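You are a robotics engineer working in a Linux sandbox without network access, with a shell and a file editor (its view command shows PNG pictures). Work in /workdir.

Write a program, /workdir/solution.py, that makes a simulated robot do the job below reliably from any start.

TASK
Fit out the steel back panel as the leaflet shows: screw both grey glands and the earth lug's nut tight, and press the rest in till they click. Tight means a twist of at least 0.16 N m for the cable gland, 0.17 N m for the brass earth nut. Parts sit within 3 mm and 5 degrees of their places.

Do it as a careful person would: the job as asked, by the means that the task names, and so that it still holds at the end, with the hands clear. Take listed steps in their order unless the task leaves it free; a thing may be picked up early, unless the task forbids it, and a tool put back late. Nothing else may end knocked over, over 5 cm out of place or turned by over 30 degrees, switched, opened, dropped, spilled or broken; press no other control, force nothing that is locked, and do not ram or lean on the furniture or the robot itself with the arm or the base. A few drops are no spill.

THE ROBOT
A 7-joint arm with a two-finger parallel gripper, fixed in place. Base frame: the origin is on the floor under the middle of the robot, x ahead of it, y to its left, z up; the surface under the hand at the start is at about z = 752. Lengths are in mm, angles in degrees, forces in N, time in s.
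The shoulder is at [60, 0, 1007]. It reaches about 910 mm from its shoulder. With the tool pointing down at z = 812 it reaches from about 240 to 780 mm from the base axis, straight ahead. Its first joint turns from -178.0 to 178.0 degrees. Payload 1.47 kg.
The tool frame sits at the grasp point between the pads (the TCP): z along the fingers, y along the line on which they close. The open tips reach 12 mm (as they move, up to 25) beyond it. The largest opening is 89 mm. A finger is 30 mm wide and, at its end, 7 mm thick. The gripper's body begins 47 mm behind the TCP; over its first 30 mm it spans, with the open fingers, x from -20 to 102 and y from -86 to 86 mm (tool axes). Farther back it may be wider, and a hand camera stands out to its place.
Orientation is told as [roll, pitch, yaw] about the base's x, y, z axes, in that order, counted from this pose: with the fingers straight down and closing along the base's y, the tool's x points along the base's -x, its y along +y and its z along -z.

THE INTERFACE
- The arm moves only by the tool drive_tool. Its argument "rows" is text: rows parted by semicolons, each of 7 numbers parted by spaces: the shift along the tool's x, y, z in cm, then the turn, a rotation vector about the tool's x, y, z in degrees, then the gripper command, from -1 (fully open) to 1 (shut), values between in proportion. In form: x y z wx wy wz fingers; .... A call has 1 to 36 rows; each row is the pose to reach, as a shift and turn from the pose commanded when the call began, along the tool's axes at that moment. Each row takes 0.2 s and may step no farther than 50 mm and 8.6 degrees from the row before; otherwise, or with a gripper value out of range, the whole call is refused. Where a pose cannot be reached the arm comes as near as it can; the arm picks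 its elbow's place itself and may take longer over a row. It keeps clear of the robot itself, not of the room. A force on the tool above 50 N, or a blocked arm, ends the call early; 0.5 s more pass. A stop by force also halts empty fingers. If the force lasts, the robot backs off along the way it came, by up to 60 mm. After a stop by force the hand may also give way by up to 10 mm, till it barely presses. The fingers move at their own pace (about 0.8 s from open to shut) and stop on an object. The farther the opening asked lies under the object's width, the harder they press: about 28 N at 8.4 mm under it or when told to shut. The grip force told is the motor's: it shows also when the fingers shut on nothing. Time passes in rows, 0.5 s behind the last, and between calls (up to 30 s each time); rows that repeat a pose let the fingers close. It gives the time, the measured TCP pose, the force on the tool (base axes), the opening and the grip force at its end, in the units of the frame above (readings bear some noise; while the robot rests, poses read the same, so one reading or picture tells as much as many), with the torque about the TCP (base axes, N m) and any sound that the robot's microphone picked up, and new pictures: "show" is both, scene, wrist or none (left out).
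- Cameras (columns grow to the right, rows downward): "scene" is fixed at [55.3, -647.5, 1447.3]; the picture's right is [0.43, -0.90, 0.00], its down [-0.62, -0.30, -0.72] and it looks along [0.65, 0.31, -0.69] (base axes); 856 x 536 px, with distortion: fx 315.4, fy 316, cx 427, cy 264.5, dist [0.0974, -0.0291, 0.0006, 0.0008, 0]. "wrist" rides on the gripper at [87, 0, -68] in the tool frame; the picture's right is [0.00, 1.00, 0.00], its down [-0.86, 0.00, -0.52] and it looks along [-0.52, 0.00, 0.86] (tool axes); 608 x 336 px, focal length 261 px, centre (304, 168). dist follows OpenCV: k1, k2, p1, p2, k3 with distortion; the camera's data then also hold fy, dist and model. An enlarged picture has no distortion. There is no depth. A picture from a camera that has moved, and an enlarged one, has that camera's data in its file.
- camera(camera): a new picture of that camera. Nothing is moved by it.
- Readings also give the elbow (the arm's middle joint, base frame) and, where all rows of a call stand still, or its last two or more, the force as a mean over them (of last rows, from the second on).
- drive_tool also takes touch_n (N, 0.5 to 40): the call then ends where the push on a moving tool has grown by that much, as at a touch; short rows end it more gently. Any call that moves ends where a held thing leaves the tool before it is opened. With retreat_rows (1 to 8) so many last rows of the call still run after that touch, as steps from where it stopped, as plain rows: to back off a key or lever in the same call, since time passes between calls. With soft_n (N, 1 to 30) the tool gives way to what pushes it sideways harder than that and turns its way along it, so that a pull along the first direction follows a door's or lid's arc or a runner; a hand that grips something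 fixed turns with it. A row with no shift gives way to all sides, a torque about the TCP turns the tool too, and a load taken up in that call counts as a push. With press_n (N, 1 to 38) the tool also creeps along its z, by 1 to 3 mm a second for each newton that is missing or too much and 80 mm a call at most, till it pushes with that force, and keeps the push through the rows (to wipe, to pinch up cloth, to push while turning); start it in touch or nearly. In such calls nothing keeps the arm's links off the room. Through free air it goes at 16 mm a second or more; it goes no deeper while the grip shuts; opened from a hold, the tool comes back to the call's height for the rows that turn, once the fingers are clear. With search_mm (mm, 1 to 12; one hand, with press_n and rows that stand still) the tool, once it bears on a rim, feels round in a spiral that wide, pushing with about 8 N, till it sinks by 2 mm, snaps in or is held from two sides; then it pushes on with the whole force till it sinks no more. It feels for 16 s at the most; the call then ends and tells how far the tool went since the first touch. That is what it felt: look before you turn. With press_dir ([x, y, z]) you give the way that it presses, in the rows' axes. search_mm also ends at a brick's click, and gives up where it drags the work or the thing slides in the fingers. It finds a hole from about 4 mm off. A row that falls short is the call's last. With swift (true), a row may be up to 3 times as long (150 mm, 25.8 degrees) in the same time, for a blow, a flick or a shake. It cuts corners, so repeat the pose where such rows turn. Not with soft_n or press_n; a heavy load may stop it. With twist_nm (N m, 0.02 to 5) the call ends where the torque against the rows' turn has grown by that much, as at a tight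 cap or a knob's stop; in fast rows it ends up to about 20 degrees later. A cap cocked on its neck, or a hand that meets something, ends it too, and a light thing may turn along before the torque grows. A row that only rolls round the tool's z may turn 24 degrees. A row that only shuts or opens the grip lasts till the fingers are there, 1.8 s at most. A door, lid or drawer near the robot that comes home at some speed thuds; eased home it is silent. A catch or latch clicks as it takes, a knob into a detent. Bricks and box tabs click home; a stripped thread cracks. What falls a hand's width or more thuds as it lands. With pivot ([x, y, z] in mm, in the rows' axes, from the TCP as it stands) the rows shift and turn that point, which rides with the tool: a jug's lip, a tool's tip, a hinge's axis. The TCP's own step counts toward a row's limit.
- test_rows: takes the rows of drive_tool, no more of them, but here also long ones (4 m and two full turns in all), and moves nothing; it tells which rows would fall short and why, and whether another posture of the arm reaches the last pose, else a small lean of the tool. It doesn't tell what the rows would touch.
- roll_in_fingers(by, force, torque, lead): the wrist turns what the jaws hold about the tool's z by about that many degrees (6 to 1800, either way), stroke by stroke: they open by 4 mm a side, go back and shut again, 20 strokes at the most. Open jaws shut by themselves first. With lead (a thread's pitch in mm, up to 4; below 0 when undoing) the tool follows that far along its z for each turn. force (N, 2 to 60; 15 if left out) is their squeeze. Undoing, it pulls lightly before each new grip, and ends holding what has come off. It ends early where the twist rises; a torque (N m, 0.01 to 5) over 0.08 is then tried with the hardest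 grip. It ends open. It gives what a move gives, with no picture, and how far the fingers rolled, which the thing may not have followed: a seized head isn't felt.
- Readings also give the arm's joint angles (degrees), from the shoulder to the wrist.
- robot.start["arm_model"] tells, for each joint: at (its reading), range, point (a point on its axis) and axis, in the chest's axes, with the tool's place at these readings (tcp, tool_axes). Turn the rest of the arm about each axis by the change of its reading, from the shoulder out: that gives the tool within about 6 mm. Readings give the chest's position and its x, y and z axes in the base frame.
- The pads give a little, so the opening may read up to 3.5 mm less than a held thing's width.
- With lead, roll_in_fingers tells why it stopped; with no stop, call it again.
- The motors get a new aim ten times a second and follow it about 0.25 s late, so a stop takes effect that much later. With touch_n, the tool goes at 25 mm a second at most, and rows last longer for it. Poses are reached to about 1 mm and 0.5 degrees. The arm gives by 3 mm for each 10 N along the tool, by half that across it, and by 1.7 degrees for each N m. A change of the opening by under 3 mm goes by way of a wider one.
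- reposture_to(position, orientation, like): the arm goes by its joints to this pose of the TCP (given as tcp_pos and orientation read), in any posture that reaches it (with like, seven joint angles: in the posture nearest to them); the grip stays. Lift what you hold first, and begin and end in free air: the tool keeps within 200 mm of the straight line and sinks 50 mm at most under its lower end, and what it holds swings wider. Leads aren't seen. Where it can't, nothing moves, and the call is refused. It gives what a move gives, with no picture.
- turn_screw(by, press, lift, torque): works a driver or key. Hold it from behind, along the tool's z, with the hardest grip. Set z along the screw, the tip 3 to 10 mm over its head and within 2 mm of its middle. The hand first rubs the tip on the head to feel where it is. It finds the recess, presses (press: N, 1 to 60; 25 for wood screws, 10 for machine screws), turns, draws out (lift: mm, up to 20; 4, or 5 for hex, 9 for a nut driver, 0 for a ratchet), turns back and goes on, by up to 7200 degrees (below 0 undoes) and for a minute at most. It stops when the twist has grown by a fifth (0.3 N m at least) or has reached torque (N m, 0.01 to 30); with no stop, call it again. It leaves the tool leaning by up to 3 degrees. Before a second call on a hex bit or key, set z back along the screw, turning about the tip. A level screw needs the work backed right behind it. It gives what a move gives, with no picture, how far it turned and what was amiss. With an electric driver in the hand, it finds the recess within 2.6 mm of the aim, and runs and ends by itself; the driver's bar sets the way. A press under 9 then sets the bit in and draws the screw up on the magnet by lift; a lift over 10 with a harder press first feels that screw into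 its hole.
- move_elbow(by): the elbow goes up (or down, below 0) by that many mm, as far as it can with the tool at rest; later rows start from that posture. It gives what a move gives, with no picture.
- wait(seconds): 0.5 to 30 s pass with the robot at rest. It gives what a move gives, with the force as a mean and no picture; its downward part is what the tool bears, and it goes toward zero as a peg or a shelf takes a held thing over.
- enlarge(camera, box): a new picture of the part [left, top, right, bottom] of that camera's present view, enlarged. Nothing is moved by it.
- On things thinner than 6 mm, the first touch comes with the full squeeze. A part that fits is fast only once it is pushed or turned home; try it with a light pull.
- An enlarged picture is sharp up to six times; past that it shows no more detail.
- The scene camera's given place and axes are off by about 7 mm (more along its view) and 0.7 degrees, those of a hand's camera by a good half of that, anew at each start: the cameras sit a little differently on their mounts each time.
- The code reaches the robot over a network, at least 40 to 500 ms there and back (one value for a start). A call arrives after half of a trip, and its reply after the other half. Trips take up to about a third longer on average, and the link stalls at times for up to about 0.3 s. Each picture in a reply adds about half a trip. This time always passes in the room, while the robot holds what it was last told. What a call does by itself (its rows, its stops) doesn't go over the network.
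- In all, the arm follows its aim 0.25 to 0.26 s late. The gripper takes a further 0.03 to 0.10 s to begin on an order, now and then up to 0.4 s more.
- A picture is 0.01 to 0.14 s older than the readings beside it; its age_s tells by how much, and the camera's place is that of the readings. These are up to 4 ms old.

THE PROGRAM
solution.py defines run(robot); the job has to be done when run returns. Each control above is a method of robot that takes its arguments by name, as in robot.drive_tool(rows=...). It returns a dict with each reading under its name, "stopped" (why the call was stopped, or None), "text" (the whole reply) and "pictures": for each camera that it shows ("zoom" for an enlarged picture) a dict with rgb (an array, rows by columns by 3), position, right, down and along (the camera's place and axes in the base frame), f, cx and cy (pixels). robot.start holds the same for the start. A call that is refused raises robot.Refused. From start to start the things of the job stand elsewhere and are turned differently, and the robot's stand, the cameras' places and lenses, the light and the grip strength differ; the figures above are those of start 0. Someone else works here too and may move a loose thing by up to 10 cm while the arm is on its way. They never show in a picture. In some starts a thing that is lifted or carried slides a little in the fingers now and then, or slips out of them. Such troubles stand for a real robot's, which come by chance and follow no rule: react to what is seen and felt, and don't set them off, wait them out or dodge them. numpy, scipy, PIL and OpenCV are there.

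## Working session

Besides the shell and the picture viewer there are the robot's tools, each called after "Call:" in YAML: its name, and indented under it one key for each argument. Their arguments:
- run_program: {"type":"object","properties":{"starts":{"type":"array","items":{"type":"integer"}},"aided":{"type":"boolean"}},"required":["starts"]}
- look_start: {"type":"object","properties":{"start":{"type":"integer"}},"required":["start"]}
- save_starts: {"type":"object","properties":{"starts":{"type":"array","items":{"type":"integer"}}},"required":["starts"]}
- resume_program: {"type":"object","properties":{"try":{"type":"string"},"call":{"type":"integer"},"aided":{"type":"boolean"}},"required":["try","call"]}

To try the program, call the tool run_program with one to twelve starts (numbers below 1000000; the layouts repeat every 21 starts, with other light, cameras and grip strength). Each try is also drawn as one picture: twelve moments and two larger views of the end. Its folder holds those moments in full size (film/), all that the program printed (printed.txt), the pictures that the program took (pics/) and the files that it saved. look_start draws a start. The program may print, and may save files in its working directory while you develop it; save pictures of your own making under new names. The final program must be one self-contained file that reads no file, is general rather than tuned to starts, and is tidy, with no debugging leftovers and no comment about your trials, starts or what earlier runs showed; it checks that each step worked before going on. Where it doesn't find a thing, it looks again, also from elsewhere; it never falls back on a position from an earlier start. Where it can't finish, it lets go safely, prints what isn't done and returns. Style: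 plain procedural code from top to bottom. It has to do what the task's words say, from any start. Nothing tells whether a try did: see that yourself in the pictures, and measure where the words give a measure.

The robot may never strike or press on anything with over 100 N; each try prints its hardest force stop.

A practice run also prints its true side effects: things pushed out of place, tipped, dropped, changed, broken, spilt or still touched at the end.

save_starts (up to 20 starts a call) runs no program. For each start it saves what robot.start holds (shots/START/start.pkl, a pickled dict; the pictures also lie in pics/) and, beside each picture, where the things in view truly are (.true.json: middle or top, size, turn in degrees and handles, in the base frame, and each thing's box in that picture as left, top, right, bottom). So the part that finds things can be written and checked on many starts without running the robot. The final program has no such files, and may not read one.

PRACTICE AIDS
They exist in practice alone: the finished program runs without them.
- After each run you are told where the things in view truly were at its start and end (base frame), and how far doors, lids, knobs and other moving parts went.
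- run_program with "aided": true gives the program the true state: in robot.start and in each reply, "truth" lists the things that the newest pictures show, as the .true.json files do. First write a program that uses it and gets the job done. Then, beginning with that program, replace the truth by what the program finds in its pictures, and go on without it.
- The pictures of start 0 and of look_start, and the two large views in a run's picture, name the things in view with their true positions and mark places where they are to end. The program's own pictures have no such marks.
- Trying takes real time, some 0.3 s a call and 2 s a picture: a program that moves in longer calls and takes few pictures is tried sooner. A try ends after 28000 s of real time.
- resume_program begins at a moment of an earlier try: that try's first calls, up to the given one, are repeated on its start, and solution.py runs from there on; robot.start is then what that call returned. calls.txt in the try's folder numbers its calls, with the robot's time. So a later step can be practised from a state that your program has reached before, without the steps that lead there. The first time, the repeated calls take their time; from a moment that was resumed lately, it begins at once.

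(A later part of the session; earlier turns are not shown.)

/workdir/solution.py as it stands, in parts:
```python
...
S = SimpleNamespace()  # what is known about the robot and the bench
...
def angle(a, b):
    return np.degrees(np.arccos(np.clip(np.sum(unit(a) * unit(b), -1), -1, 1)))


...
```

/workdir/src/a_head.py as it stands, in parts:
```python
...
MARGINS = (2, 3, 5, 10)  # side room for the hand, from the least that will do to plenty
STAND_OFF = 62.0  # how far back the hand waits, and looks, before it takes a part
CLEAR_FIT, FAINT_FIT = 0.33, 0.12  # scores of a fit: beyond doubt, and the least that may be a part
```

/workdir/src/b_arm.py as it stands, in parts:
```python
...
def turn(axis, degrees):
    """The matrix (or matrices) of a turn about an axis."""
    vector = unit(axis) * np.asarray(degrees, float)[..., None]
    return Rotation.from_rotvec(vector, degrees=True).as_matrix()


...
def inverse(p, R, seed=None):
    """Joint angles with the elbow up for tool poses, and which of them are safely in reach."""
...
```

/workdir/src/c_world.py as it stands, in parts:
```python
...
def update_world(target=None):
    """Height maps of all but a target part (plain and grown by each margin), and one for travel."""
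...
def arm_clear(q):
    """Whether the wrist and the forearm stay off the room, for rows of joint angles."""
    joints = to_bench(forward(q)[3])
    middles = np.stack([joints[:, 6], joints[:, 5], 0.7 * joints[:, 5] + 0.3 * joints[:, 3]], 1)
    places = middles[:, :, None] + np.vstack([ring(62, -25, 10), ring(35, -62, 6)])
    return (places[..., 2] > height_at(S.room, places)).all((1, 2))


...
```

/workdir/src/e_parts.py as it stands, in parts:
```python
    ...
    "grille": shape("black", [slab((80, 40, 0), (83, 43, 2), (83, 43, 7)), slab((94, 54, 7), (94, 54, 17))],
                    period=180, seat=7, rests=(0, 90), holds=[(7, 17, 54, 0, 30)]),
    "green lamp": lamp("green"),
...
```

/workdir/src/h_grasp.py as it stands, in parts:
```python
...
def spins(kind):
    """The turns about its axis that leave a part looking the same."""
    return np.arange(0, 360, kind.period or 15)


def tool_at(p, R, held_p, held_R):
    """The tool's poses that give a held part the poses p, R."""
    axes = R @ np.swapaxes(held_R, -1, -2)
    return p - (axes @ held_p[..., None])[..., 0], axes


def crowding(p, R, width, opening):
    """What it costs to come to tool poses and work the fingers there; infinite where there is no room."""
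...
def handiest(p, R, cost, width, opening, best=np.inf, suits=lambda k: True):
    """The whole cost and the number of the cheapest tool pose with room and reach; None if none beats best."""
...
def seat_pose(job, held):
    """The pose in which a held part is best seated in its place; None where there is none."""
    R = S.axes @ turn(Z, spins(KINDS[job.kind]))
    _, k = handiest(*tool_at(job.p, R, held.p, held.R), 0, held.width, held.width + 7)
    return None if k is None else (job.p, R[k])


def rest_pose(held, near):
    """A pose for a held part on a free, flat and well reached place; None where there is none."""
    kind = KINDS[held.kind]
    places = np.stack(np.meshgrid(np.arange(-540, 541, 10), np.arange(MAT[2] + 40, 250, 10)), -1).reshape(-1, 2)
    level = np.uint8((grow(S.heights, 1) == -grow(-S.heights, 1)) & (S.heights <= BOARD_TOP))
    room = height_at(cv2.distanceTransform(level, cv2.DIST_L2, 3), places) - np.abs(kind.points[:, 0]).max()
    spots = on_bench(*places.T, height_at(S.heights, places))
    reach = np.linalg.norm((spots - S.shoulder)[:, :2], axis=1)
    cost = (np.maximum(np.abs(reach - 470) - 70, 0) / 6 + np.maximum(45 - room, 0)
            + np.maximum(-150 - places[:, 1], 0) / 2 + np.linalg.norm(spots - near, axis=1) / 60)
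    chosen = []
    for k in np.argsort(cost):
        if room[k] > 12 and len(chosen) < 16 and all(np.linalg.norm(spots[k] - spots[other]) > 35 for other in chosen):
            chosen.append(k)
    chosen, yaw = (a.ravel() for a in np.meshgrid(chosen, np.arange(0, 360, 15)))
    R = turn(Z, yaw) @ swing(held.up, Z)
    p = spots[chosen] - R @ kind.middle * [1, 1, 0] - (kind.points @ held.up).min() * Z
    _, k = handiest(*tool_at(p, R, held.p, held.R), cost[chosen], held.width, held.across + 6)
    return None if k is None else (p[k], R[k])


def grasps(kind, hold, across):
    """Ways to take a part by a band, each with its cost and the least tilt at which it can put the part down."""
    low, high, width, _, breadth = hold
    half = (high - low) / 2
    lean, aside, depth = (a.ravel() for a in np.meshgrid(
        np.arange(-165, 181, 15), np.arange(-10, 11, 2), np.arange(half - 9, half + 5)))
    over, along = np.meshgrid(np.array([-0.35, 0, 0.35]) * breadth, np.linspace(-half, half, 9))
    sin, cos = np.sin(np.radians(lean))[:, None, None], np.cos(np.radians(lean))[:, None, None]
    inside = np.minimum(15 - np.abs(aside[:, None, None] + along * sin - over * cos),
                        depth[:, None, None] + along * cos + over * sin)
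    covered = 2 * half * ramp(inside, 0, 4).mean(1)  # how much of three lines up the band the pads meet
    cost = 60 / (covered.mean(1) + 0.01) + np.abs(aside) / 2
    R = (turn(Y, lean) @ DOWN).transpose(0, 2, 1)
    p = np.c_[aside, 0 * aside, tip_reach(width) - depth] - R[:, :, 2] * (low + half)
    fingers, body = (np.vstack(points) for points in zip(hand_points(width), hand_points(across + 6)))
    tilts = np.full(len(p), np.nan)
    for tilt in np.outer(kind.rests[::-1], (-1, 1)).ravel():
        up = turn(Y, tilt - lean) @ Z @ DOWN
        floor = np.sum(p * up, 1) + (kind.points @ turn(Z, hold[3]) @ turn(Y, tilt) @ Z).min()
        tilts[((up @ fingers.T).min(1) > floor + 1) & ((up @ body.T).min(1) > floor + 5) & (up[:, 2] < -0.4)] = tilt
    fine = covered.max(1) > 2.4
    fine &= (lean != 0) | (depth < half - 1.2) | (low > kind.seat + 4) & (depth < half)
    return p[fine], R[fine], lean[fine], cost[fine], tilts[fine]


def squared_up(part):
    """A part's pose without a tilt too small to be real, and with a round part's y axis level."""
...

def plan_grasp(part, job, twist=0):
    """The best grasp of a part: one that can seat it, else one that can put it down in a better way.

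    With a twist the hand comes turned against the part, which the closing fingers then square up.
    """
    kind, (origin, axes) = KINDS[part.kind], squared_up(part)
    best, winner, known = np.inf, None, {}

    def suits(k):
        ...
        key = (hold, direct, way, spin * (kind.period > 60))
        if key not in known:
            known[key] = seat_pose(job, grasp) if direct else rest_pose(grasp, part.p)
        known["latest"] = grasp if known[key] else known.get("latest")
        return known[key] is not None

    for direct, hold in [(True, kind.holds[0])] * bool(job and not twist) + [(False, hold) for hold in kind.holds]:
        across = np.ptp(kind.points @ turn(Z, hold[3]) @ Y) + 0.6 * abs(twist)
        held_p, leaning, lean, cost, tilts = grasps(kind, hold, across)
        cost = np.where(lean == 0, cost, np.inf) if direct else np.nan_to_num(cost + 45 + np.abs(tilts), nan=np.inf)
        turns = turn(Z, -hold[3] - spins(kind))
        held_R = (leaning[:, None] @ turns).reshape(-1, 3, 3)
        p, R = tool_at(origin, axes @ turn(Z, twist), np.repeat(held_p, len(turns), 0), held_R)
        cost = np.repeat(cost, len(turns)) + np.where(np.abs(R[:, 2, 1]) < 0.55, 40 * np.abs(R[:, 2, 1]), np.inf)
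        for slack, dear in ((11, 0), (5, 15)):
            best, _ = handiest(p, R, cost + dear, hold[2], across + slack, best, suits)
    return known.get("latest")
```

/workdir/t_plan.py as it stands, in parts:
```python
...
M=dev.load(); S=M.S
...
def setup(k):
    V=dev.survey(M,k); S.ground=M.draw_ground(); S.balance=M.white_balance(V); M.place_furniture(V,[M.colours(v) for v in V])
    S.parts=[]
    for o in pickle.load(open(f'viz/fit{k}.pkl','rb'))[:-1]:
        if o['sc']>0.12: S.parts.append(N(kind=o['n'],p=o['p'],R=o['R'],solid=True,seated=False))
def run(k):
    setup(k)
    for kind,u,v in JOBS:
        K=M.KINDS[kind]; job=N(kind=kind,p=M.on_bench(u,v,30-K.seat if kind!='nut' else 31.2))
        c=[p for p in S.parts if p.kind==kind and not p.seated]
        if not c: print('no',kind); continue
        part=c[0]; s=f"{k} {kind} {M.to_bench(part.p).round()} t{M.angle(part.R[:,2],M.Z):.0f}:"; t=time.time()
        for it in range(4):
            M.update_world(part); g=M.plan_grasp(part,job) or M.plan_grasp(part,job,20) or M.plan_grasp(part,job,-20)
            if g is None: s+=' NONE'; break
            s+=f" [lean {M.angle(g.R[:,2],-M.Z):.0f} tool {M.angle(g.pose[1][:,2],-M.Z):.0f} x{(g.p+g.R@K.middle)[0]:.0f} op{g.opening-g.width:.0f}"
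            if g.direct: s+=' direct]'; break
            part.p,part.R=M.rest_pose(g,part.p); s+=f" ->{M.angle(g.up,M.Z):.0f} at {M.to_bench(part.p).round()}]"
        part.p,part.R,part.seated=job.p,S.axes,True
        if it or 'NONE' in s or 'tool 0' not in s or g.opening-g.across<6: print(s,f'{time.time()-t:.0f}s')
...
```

View /workdir/viz/m.png

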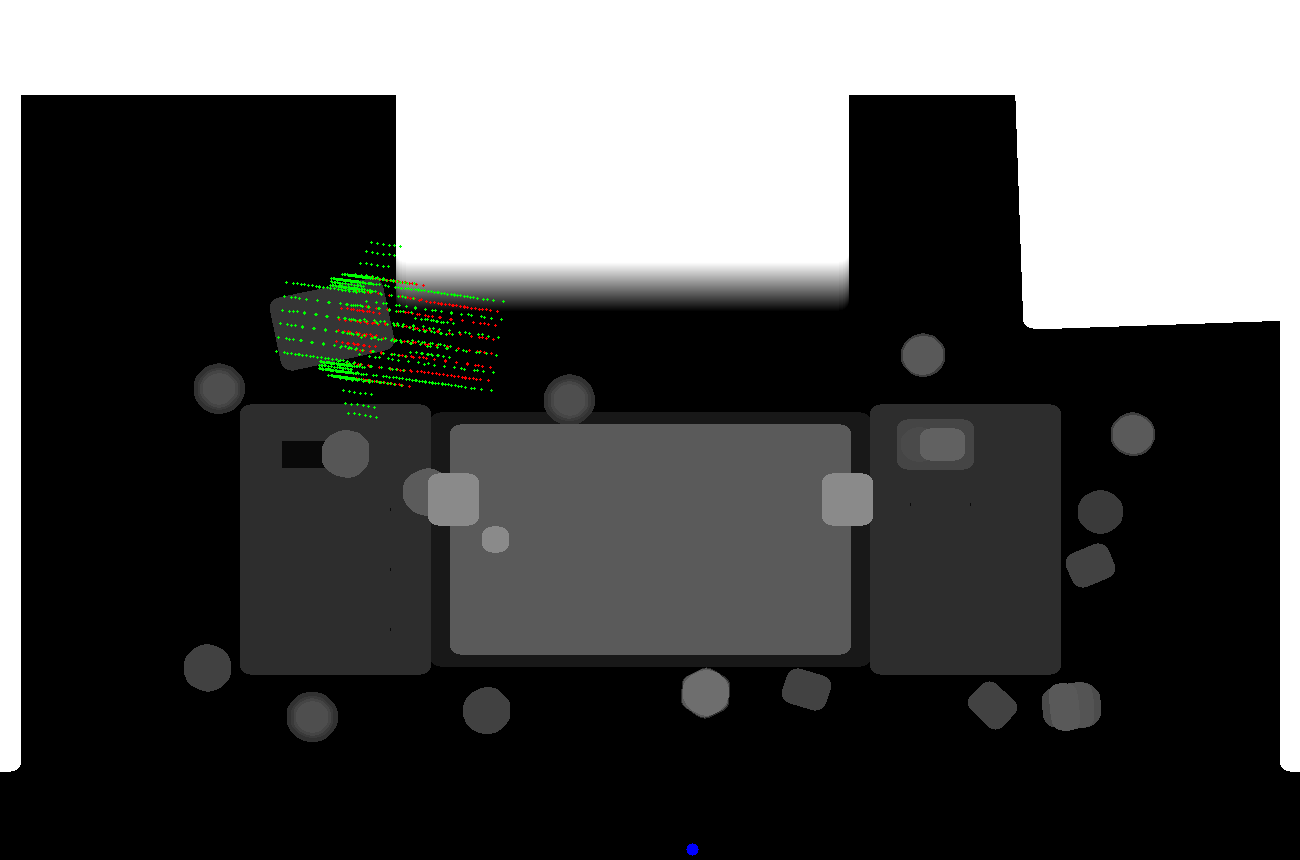

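View /workdir/runs/017_start16/film.png

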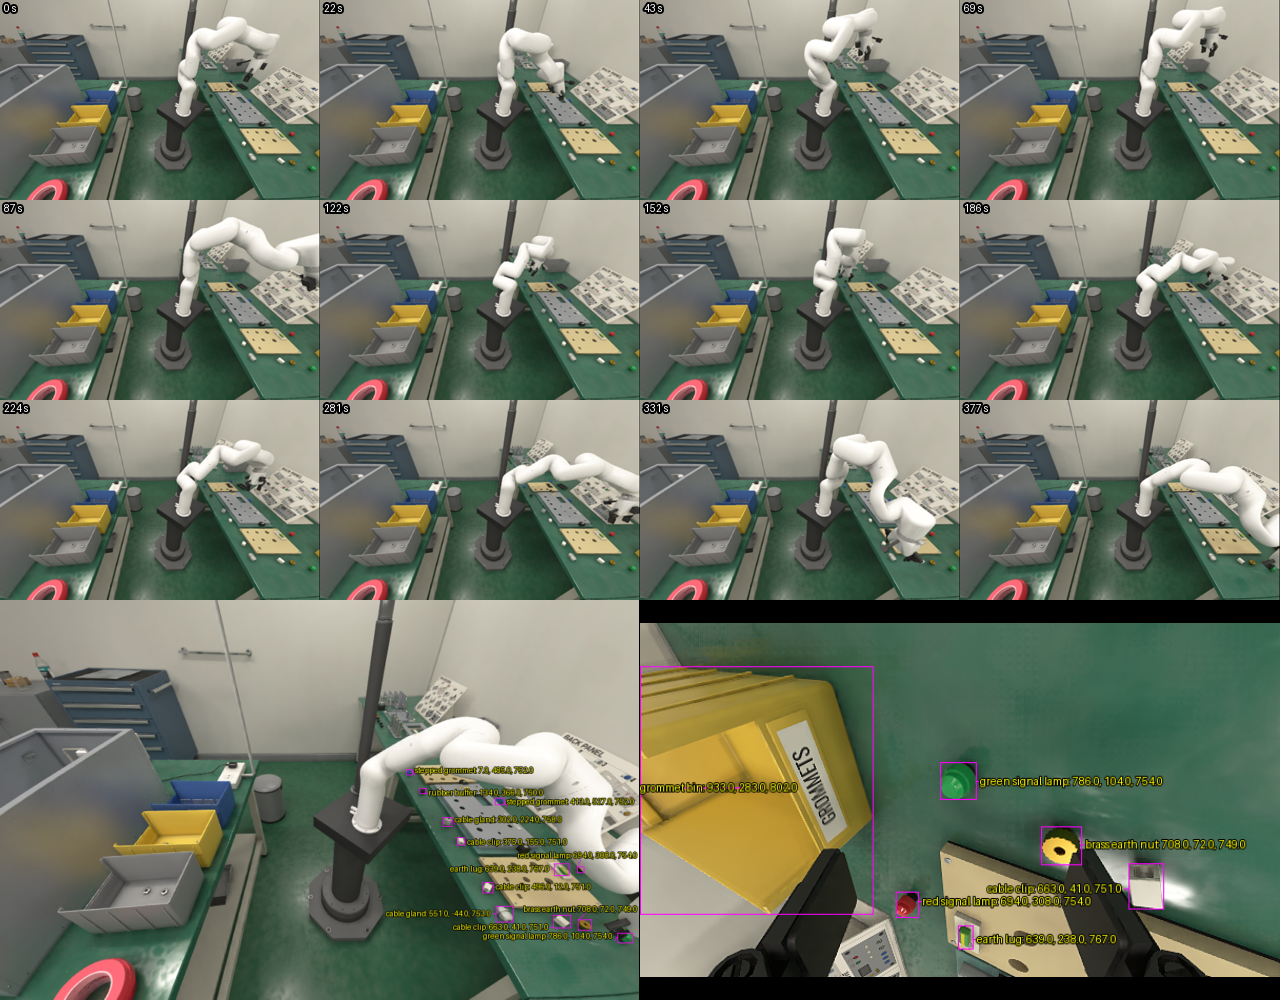

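```bash
cd /workdir && python3 - <<'E'
def sub(f,a,b):
    s=open(f).read(); assert a in s,(f,a); open(f,'w').write(s.replace(a,b))
f='src/h_grasp.py'
sub('src/e_parts.py','(7, 17, 54, 0, 30)','(7, 17, 54, 0, 94)')
sub(f,'''    lean, aside, depth = (a.ravel() for a in np.meshgrid(
        np.arange(-165, 181, 15), np.arange(-10, 11, 2), np.arange(half - 9, half + 5)))
    over, along = np.meshgrid(np.array([-0.35, 0, 0.35]) * breadth, np.linspace(-half, half, 9))
''','''    lean, aside, depth, slide = (a.ravel() for a in np.meshgrid(
        np.arange(-165, 181, 15), np.arange(-10, 11, 2), np.arange(half - 9, half + 5),
        np.unique(np.array([-1, 0, 1]) * max(breadth / 2 - 20, 0))))
    over, along = np.meshgrid(np.array([-0.35, 0, 0.35]) * min(breadth, 30), np.linspace(-half, half, 9))
''')
sub(f,'''    cost = 60 / (covered.mean(1) + 0.01) + np.abs(aside) / 2
''','''    cost = 60 / (covered.mean(1) + 0.01) + (np.abs(aside) + np.abs(slide)) / 2
''')
sub(f,'''- R[:, :, 2] * (low + half)
''','''- R[:, :, 2] * (low + half) - R[:, :, 0] * slide[:, None]
''')
sub(f,'''    fine &= (lean != 0) | (depth < half - 1.2) | (low > kind.seat + 4) & (depth < half)
    return p[fine], R[fine], lean[fine], cost[fine], tilts[fine]
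''','''    seats = (lean == 0) & (slide == 0) & (depth < half - 1.2)
    return p[fine], R[fine], cost[fine], seats[fine], tilts[fine]
''')
sub(f,'''        held_p, leaning, lean, cost, tilts = grasps(kind, hold, across)
        cost = np.where(lean == 0, cost, np.inf)''','''        held_p, leaning, cost, seats, tilts = grasps(kind, hold, across)
        cost = np.where(seats, cost, np.inf)''')
sub(f,'''    _, k = handiest(*tool_at(p, R, held.p, held.R), cost[chosen], held.width, held.across + 6)
''','''    heading = np.abs(angle(R[:, :, 2] * [1, 1, 0], (p - S.shoulder) * [1, 1, 0]) - 55) * (held.up[2] < 0.9)
    _, k = handiest(*tool_at(p, R, held.p, held.R), cost[chosen] + heading / 3, held.width, held.across + 6)
''')
sub(f,'''    """Ways to take a part by a band, each with its cost and the least tilt at which it can put the part down."""''',
'''    """Ways to take a part by a band.

    Gives the part's poses in the hand, their costs, which of them can seat it, and the least tilt
    at which each can put it on a flat (NaN for none).
    """''')
E
python3 t_plan.py 12 > viz/p1.txt & python3 t_plan.py 16 > viz/p2.txt; wait; grep -h -E "clip|grille|lamp" viz/p1.txt viz/p2.txt; sed -n 1,60p runs/010_start0/solution.py | head -5; tail -50 runs/011_start0/solution.py; cat runs/011_start0/printed.txt | cut -c1-300 | head -60
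```

```text
12 clip [103. 140.   9.] t91: [lean 105 tool 15 x-3 op11 ->90 at [-460. -133.    8.]] [lean 60 tool 30 x-3 op11 ->0 at [-460. -122.    0.]] [lean 0 tool 0 x0 op11 direct] 3s
12 green lamp [451. -99.  29.] t179: [lean 150 tool 30 x-6 op11 ->90 at [446. -68.  11.]] [lean 90 tool 0 x0 op11 ->90 at [446. -68.  11.]] [lean 90 tool 0 x0 op11 ->90 at [446. -68.  11.]] [lean 90 tool 0 x0 op11 ->90 at [446. -68.  11.]] 5s
16 grille [-319.  215.    1.] t0: NONE 19s
16 green lamp [482. 105.   1.] t2: [lean 15 tool 15 x0 op11 ->0 at [ 460. -142.    0.]] [lean 0 tool 0 x0 op11 direct] 4s
import numpy as np, cv2, time
from scipy.spatial.transform import Rotation as Rot
R0=np.diag([-1.,1.,-1.])
def ori2R(o): return Rot.from_euler('xyz',o,degrees=True).as_matrix()@R0
def R2ori(R): return Rot.from_matrix(R@R0).as_euler('xyz',degrees=True)
    print(tag,r['clock'],r['tcp_pos'],r['orientation'],r['ft_force'],r['moment'],r['opening'],r['grip_force'],t)
def still(n,**kw):
    r=note(S.robot.drive_tool(rows='; '.join([f'0 0 0 0 0 0 {S.g:.3f}']*n),**kw)); return r
def hole(u,v): return np.array([475+v,200-u,770.])
def rel(yaw,p):
    az=np.degrees(np.arctan2(p[1],p[0]-60))
    return yaw if abs((yaw-az)%360-180)<=90 else yaw+180
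def exact(p,R=None,n=2):
    p=np.array(p,float); r=move(p,R,hold=2)
    for i in range(n):
        e=p-r['tcp_pos']
        if np.abs(e).max()<0.25: break
        r=move(S.p+e,hold=2)
    return r
def tr(r,name):
    print('   truth',[(t['centre'],t['yaw'],t['tilt']) for t in r.get('truth',[]) if name in t['name']])
def pick(p,yaw,w,z,extra=16):
    R=ori2R([0,0,yaw])
    goto([p[0],p[1],880],R)
    move([p[0],p[1],z+ext(w)+40],g=gw(w+extra),hold=2)
    exact([p[0],p[1],z+ext(w)])
    brief(' grip',move(g=1,hold=2))
    move([p[0],p[1],880])
def twist_test(n,stepdeg):
    for k in range(n):
        r=move(R=S.R@Rot.from_rotvec([0,0,stepdeg],degrees=True).as_matrix(),hold=2); brief('tw',r)
        if 'crack' in r['text']: break
def run(robot):
    begin(robot)
    pick([570,-93],270,12,764.3,20)
    H=hole(-155+24.5,0)
    goto([H[0],H[1],880],ori2R([0,0,270])); zoom(3,304,200)
    z=770+1.3+ext(12)
    brief('above',exact([H[0],H[1],z+17])); zoom(3,304,200); print('seat z',z)
    brief('down',move([S.p[0],S.p[1],S.p[2]-17.5],step=1.2,touch_n=4)); zoom(3,304,200)
    brief('open',move(g=gw(24),hold=2)); tr(move(S.p+[0,0,90],show='wrist'),'lug')
    pick([452,-138],180,24,755+12)
    H=hole(-155,0)
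    goto([H[0],H[1],880],ori2R([0,0,180])); zoom(3,304,232)
    z=785.5+12+ext(24)
    brief('above',exact([H[0],H[1],z+1.5])); print('rim z',z)
    brief('down',move(S.p-[0,0,9],step=0.6,touch_n=3)); zoom(3,304,232)
    for k in range(5):
        r=note(robot.roll_in_fingers(by=1800,force=15,torque=0.22,lead=1.0)); brief('roll',r)
        tr(robot.camera(camera='wrist'),'earth')
        if 'twist' in str(r['stopped']): break
    sync(); brief('grip',move(g=1,hold=2))
    twist_test(14,5)
    tr(robot.camera(camera='wrist'),'earth')
    S.g=gw(45); move(hold=2); move(S.p+[0,0,90]); zoom(3,304,150)
goto [570. -93. 880.] [  0.   0. -90.] ik [ -10.   15.    0.  113.   -0.   52. -100.] 0.0 got [-10.7, 14.8, 0.4, 113.2, -0.3, 52.2, -100.1] [569.9, -93.9, 880.2] [-0.2, -0.1, -90.0] 2.1 None
 grip 10.7 [571.0, -93.1, 789.9] [0.1, 0.0, -89.8] [-0.2, 0.0, 0.4] [0.0, -0.01, 0.0] 12.2 27.5 []
goto [475. 330. 880.] [  0.   0. -90.] ik [ 39.  17.   0. 110.  -0.  53. -51.] 0.0 got [37.4, 16.8, 1.2, 110.5, -0.5, 52.7, -51.2] [474.9, 330.9, 880.4] [0.1, 0.0, -89.8] 14.4 None
above 19.9 [474.7, 330.2, 812.7] [0.1, 0.0, -89.8] [0.6, 0.4, -0.3] [0.02, 0.01, -0.04] 12.2 28.0 []
seat z 796.5435633113734
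STOP stopped in row 15: the force on the tool changed by as much as was asked; the commanded pose now lies on the row's line, as far along as the tool got
down 24.7 [476.0, 331.0, 796.9] [0.1, 0.0, -89.8] [-0.2, -0.2, 0.3] [0.01, -0.01, 0.02] 12.2 28.1 ["stopped in row 15: the force on the tool changed by as much as was asked; the commanded pose now lies on the row's line, as far along as the tool got"]
open 27.3 [475.6, 330.8, 796.8] [0.1, 0.0, -89.8] [-0.4, -0.8, -1.0] [0.04, -0.01, 0.02] 24.0 0.0 []
   truth [([476.0, 341.0, 774.0], -90.0, 0)]
goto [ 452. -138.  880.] [  0.   0. 180.] ik [-19.  -3.   0. 136.  -0.  47. -19.] 0.0 got [-10.6, -3.2, -8.6, 135.9, -0.8, 47.3, -18.7] [452.7, -137.6, 880.3] [0.1, -0.1, -180.0] 32.3 None
 grip 39.9 [451.8, -137.9, 792.3] [0.1, -0.1, -180.0] [-0.1, 0.1, -1.0] [0.0, 0.03, 0.01] 23.8 27.8 []
goto [475. 355. 880.] [  0.   0. 180.] ik [ 41.  20.   0. 106.  -0.  54.  41.] 0.0 got [40.0, 19.6, 0.7, 106.4, -0.6, 54.0, 41.0] [474.6, 355.7, 879.9] [0.2, 0.2, -179.9] 43.9 None
above 49.4 [474.8, 355.0, 823.8] [0.1, 0.1, -179.9] [-0.4, -0.3, -0.8] [0.04, -0.01, 0.02] 23.8 27.8 []
rim z 822.6893298928464
down 53.4 [474.8, 355.4, 815.6] [0.2, 0.1, -179.9] [-0.5, -0.9, -0.3] [0.02, -0.01, 0.01] 23.8 28.1 []
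roll 115.9 [475.2, 354.7, 812.5] [0.4, -0.5, 29.2] [0.3, -0.5, 0.4] [-0.01, -0.01, 0.0] 36.3 0.0 ['fingers rolled: 1050.0', 'strokes: 7']
   truth [([476.0, 341.0, 774.0], -90.0, 0)]
roll 176.7 [475.1, 355.0, 810.1] [0.4, -0.4, 29.1] [0.0, -0.1, 0.2] [-0.02, -0.03, 0.03] 36.8 0.1 ['fingers rolled: 900.0', 'strokes: 6']
   truth [([476.0, 341.0, 774.0], -90.0, 0)]
roll 212.7 [474.8, 354.9, 810.0] [-0.3, -0.5, 90.0] [-0.2, -0.7, -0.1] [-0.01, 0.03, -0.05] 35.9 0.1 ['fingers rolled: 311.0', 'strokes: 4', 'stopped: the twist at the wrist rose to the torque asked for']
   truth [([476.0, 341.0, 774.0], -90.0, 0)]
grip 215.3 [474.8, 354.9, 810.0] [-0.2, -0.5, 90.0] [-0.5, -0.8, 0.2] [-0.01, -0.11, 0.08] 23.2 28.5 []
tw 216.8 [474.8, 355.0, 810.0] [-0.2, -0.5, 85.4] [0.3, -0.2, -0.2] [-0.01, 0.0, 0.17] 23.4 27.9 []
tw 218.4 [474.8, 355.1, 810.0] [-0.3, -0.5, 80.3] [0.2, -0.5, 0.5] [0.04, -0.05, 0.06] 24.0 27.1 []
tw 220.0 [474.8, 355.1, 810.0] [-0.2, -0.6, 75.3] [0.2, 1.0, 0.1] [-0.04, -0.04, 0.13] 24.0 27.6 []
tw 221.7 [474.8, 355.2, 810.0] [-0.3, -0.6, 70.2] [-0.1, -0.3, -0.5] [0.01, -0.02, 0.07] 23.9 28.3 []
tw 223.3 [474.9, 355.2, 810.1] [-0.2, -0.6, 64.8] [0.3, -0.4, 0.1] [0.02, -0.08, -0.01] 23.9 27.9 []
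tw 224.8 [474.9, 355.2, 810.1] [-0.2, -0.6, 60.3] [-0.9, 0.2, -0.9] [0.02, 0.01, 0.18] 23.0 28.0 []
tw 226.4 [475.0, 355.3, 810.1] [-0.2, -0.6, 55.1] [0.6, 0.3, 0.5] [0.0, 0.01, 0.18] 23.5 28.1 []
tw 227.9 [475.0, 355.1, 810.1] [0.0, -0.4, 50.2] [1.2, 1.5, -0.4] [0.03, 0.0, 0.13] 24.0 27.6 []
tw 229.5 [474.6, 354.7, 810.0] [0.0, -0.5, 45.2] [0.9, 0.3, 0.2] [0.02, -0.03, 0.07] 24.0 27.9 []
tw 231.1 [474.7, 354.4, 809.8] [0.0, -0.5, 40.2] [0.3, -0.1, -0.5] [-0.01, 0.02, 0.09] 24.0 27.5 []
tw 232.6 [474.6, 354.4, 809.8] [0.0, -0.5, 34.9] [-0.1, -0.4, 0.6] [0.09, 0.03, -0.03] 23.6 28.0 []
tw 234.2 [474.6, 354.4, 809.8] [0.1, -0.5, 30.2] [-0.5, -0.4, 0.1] [-0.02, -0.01, 0.16] 23.1 28.0 []
tw 235.7 [474.4, 354.2, 809.8] [0.4, -0.5, 25.1] [0.3, -0.1, 0.1] [-0.05, 0.01, 0.21] 23.8 27.8 []
tw 237.3 [474.5, 354.3, 809.8] [0.6, -0.2, 20.2] [-1.4, -2.0, 0.8] [-0.06, 0.02, 0.16] 24.0 27.7 []
   truth [([476.0, 341.0, 774.0], -90.0, 0)]
```

```bash
cd /workdir && cat > t_g16.py <<'E'
import sys; sys.argv=sys.argv[:1]
from t_plan import *
setup(16); part=[p for p in S.parts if p.kind=='grille'][0]; M.update_world(part)
K=M.KINDS['grille']; o,ax=M.squared_up(part)
for tw,roll in ((-20,0),(-12,0),(0,10),(0,-10),(-12,8),(-12,-8),(0,15),(0,-15)):
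    hp,hR,cost,seats,tilts=M.grasps(K,K.holds[0],66)
    ok=np.isfinite(tilts); hp,hR=hp[ok],hR[ok]
    for sp in (0,180):
        A=ax@M.turn(M.Z,tw)@M.turn(M.X,roll); oo=o+(ax-A)@K.middle+abs(roll)*0.35*M.Z
        p,R=M.tool_at(oo,A,hp,hR@M.turn(M.Z,sp)); t=M.angle(R[:,:,2],-M.Z)<68; p,R=p[t],R[t]
        c=np.isfinite(M.crowding(p,R,54,71)); q,r0=M.inverse(p,R); r1=M.inverse(p+45*M.Z,R)[1]; r2=M.inverse(p-62*R[:,:,2],R)[1]
        print(tw,roll,sp,len(p),'room',c.sum(),'reach',r0.sum(),(r0&r1&r2).sum(),'arm',(r0&M.arm_clear(q)).sum(),'all',(c&r0&r1&r2&M.arm_clear(q)).sum())
E
python3 t_g16.py
```

```text
-20 0 0 3396 room 1511 reach 1156 1156 arm 1156 all 0
-20 0 180 3396 room 1198 reach 1048 1048 arm 1048 all 0
-12 0 0 3396 room 1463 reach 457 457 arm 217 all 0
-12 0 180 3396 room 1274 reach 457 457 arm 216 all 0
0 10 0 3396 room 599 reach 0 0 arm 0 all 0
0 10 180 3396 room 967 reach 0 0 arm 0 all 0
0 -10 0 3396 room 1041 reach 352 346 arm 352 all 0
0 -10 180 3396 room 1065 reach 322 317 arm 322 all 143
-12 8 0 3396 room 1186 reach 0 0 arm 0 all 0
-12 8 180 3396 room 1087 reach 0 0 arm 0 all 0
-12 -8 0 3396 room 1328 reach 1456 1448 arm 1453 all 166
-12 -8 180 3396 room 1218 reach 1294 1286 arm 1288 all 263
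0 15 0 3396 room 376 reach 0 0 arm 0 all 0
0 15 180 3396 room 799 reach 0 0 arm 0 all 0
0 -15 0 3396 room 968 reach 1375 1373 arm 1375 all 396
0 -15 180 3396 room 944 reach 1210 1208 arm 1210 all 539
```

```bash
cd /workdir && python3 - <<'E'
def sub(f,a,b):
    s=open(f).read(); assert a in s,(f,a); open(f,'w').write(s.replace(a,b))
f='src/h_grasp.py'
s=open(f).read()
i=s.index('def plan_grasp')
s=s[:i]+'''def plan_grasp(part, job=None, skew=(0, 0, 0), steepest=180, placed=True):
    """The best grasp of a part: one that can seat it for a job, else one that can put it down in a better way.

    With a skew (degrees about the part's axes) the closing fingers have to square the part up.
    steepest limits the tilt at which it is put down; placed asks that there is a place for that.
    """
    kind, (origin, axes) = KINDS[part.kind], squared_up(part)
    skewed = axes @ Rotation.from_rotvec(skew, degrees=True).as_matrix()
    origin = origin + (axes - skewed) @ kind.middle - 0.2 * abs(skew[0]) * Z
    best, winner, places = np.inf, None, {}

    def grasp_number(k):
        way, spin = divmod(k, len(turns))
        return SimpleNamespace(kind=part.kind, p=held_p[way], R=held_R[k], pose=(p[k], R[k]), direct=direct,
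                               up=turns[spin].T @ turn(Y, 0 if direct else tilts[way]) @ Z,
                               width=hold[2], across=across, opening=across + slack)

    def has_place(k):
        key = (hold, direct, k // len(turns))
        if key not in places:
            places[key] = seat_pose(job, grasp_number(k)) if direct else not placed or rest_pose(grasp_number(k), origin)
        return bool(places[key])

    for direct, hold in [(True, kind.holds[0])] * bool(job) + [(False, hold) for hold in kind.holds]:
        across = np.ptp(kind.points @ turn(Z, hold[3]) @ Y) + 0.6 * np.linalg.norm(skew)
        held_p, leaning, cost, seats, tilts = grasps(kind, hold, across)
        cost = np.where(seats, cost, np.inf) if direct else np.where(np.abs(tilts) < steepest, cost + 45 + np.abs(tilts), np.inf)
        turns = turn(Z, -hold[3] - spins(kind))
        held_R = (leaning[:, None] @ turns).reshape(-1, 3, 3)
        p, R = tool_at(origin, skewed, np.repeat(held_p, len(turns), 0), held_R)
        cost = np.repeat(cost, len(turns)) + np.where(np.abs(R[:, 2, 1]) < 0.55, 40 * np.abs(R[:, 2, 1]), np.inf)
        for slack, dear in ((11, 0), (5, 15)):
            best, k = handiest(p, R, cost + dear, hold[2], across + slack, best, has_place)
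            winner = winner if k is None else grasp_number(k)
    return winner
'''
open(f,'w').write(s)
sub(f,'''def rest_pose(held, near):
    """A pose for a held part on a free, flat and well reached place; None where there is none."""
''','''def rest_pose(held, near, job=None):
    """A pose for a held part on a free, flat and well reached place; None where there is none.

    For a job, a part that can't stand upright yet is laid so that the next grasp can right it further.
    """
''')
sub(f,'''    _, k = handiest(*tool_at(p, R, held.p, held.R), cost[chosen] + heading / 3, held.width, held.across + 6)
''','''    tilt, tries = angle(held.up, Z), iter(range(15, 0, -1))

    def leads_on(k):
        laid = SimpleNamespace(kind=held.kind, p=p[k], R=R[k])
        return not (job and tilt > 5 and next(tries, 0)) or plan_grasp(laid, job, steepest=tilt - 5, placed=False)

    cost = cost[chosen] + heading / 10 + (tilt > 5) * 10 * np.random.default_rng(len(S.heard)).random(len(p))
    _, k = handiest(*tool_at(p, R, held.p, held.R), cost, held.width, held.across + 6, suits=leads_on)
''')
sub('src/a_head.py','''STAND_OFF =''','''SKEWS = [(0, 0, 0), (10, 0, 0), (-10, 0, 0), (0, 0, 20), (0, 0, -20), (16, 0, 0), (-16, 0, 0)]
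STAND_OFF =''')
s=open('t_plan.py').read()
s=s.replace("g=M.plan_grasp(part,job) or M.plan_grasp(part,job,20) or M.plan_grasp(part,job,-20)","g=next(filter(None,(M.plan_grasp(part,None if any(sk) else job,sk) for sk in M.SKEWS)),None)").replace("M.rest_pose(g,part.p)","M.rest_pose(g,part.p,job)").replace("S.parts=[]\n","S.parts=[]; S.heard=[]\n")
open('t_plan.py','w').write(s)
E
python3 t_plan.py 12 > viz/p1.txt & python3 t_plan.py 16 > viz/p2.txt; wait; grep -h -E "clip|grille|lamp" viz/p1.txt viz/p2.txt; grep -h -i -E "search|heard|STOP" runs/009_start0/printed.txt runs/010_start0/printed.txt | cut -c1-420 | head -20
```

```text
12 clip [103. 140.   9.] t91: [lean 105 tool 15 x-3 op11 ->90 at [-460. -133.    8.]] [lean 60 tool 30 x-3 op11 ->0 at [-460. -122.    0.]] [lean 0 tool 0 x0 op11 direct] 3s
12 green lamp [451. -99.  29.] t179: [lean 150 tool 30 x-6 op11 ->90 at [ 510. -146.   11.]] [lean 60 tool 30 x-2 op11 ->0 at [460. -72.   0.]] [lean 0 tool 0 x0 op11 direct] 4s
16 grille [-319.  215.    1.] t0: [lean 15 tool 18 x25 op17 ->0 at [ 490. -142.    0.]] [lean 0 tool 0 x0 op11 direct] 14s
16 green lamp [482. 105.   1.] t2: [lean 15 tool 15 x0 op11 ->0 at [ 460. -142.    0.]] [lean 0 tool 0 x0 op11 direct] 3s
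 press 10 18.7 [475.1, 179.1, 798.5] [0.2, 0.0, 90.1] [1.0, -1.1, 0.7] [-0.01, 0.0, 0.06] 16.0 27.8 ['the tool went since the first touch: [-1.1, -1.1, -5.1]', 'heard: snap', 'stopped in row 5: it sank and bears again, or is held from two sides; the commanded pose is now the measured one']
 press 10 53.4 [537.9, 160.1, 797.6] [0.2, 0.1, -179.9] [1.6, 0.0, 1.0] [-0.02, -0.03, 0.01] 22.9 28.3 ['the tool went since the first touch: [-0.3, -0.2, -7.8]', 'heard: snap', 'stopped in row 5: it sank and bears again, or is held from two sides; the commanded pose is now the measured one']
 open 69.5 [539.3, 160.1, 795.2] [0.0, 0.0, -179.9] [-0.5, 0.4, -0.3] [-0.01, 0.0, 0.03] 36.5 0.1 ['heard: pop']
 press 10 87.9 [391.7, 367.8, 795.1] [-0.1, 0.0, -179.9] [0.1, -0.6, 0.8] [-0.03, 0.04, 0.0] 25.1 27.7 ['the tool went since the first touch: [-0.1, -0.5, -0.5]', 'stopped in row 5: it sank and bears again, or is held from two sides; the commanded pose is now the measured one']
 press 20 90.9 [391.8, 367.9, 795.0] [-0.1, 0.0, -180.0] [-6.0, -7.1, 19.2] [-0.21, 0.15, 0.0] 25.1 27.9 ['heard: snap']
search 38.9 [414.6, 88.1, 810.7] [-0.1, -0.6, 179.9] [-5.0, -1.5, 14.0] [-0.13, 0.28, -0.02] 25.3 28.1 ['the tool went since the first touch: [0.4, 0.3, -0.3]']
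roll 125.1 [412.6, 87.4, 806.5] [0.1, 0.4, -127.2] [0.0, 0.0, -0.2] [0.02, -0.05, 0.02] 38.1 0.1 ['fingers rolled: 41.0', 'strokes: 2', 'stopped: the twist at the wrist rose to the torque asked for']
stopped: the twist at the wrist rose to the torque asked for
search 154.8 [526.8, 270.7, 794.7] [0.1, 0.1, 90.1] [0.9, -0.2, 0.4] [0.0, 0.01, 0.03] 53.9 27.7 ['the tool went since the first touch: [0.2, 0.3, -0.8]', 'heard: snap', 'stopped in row 5: it sank and bears again, or is held from two sides; the commanded pose is now the measured one']
```

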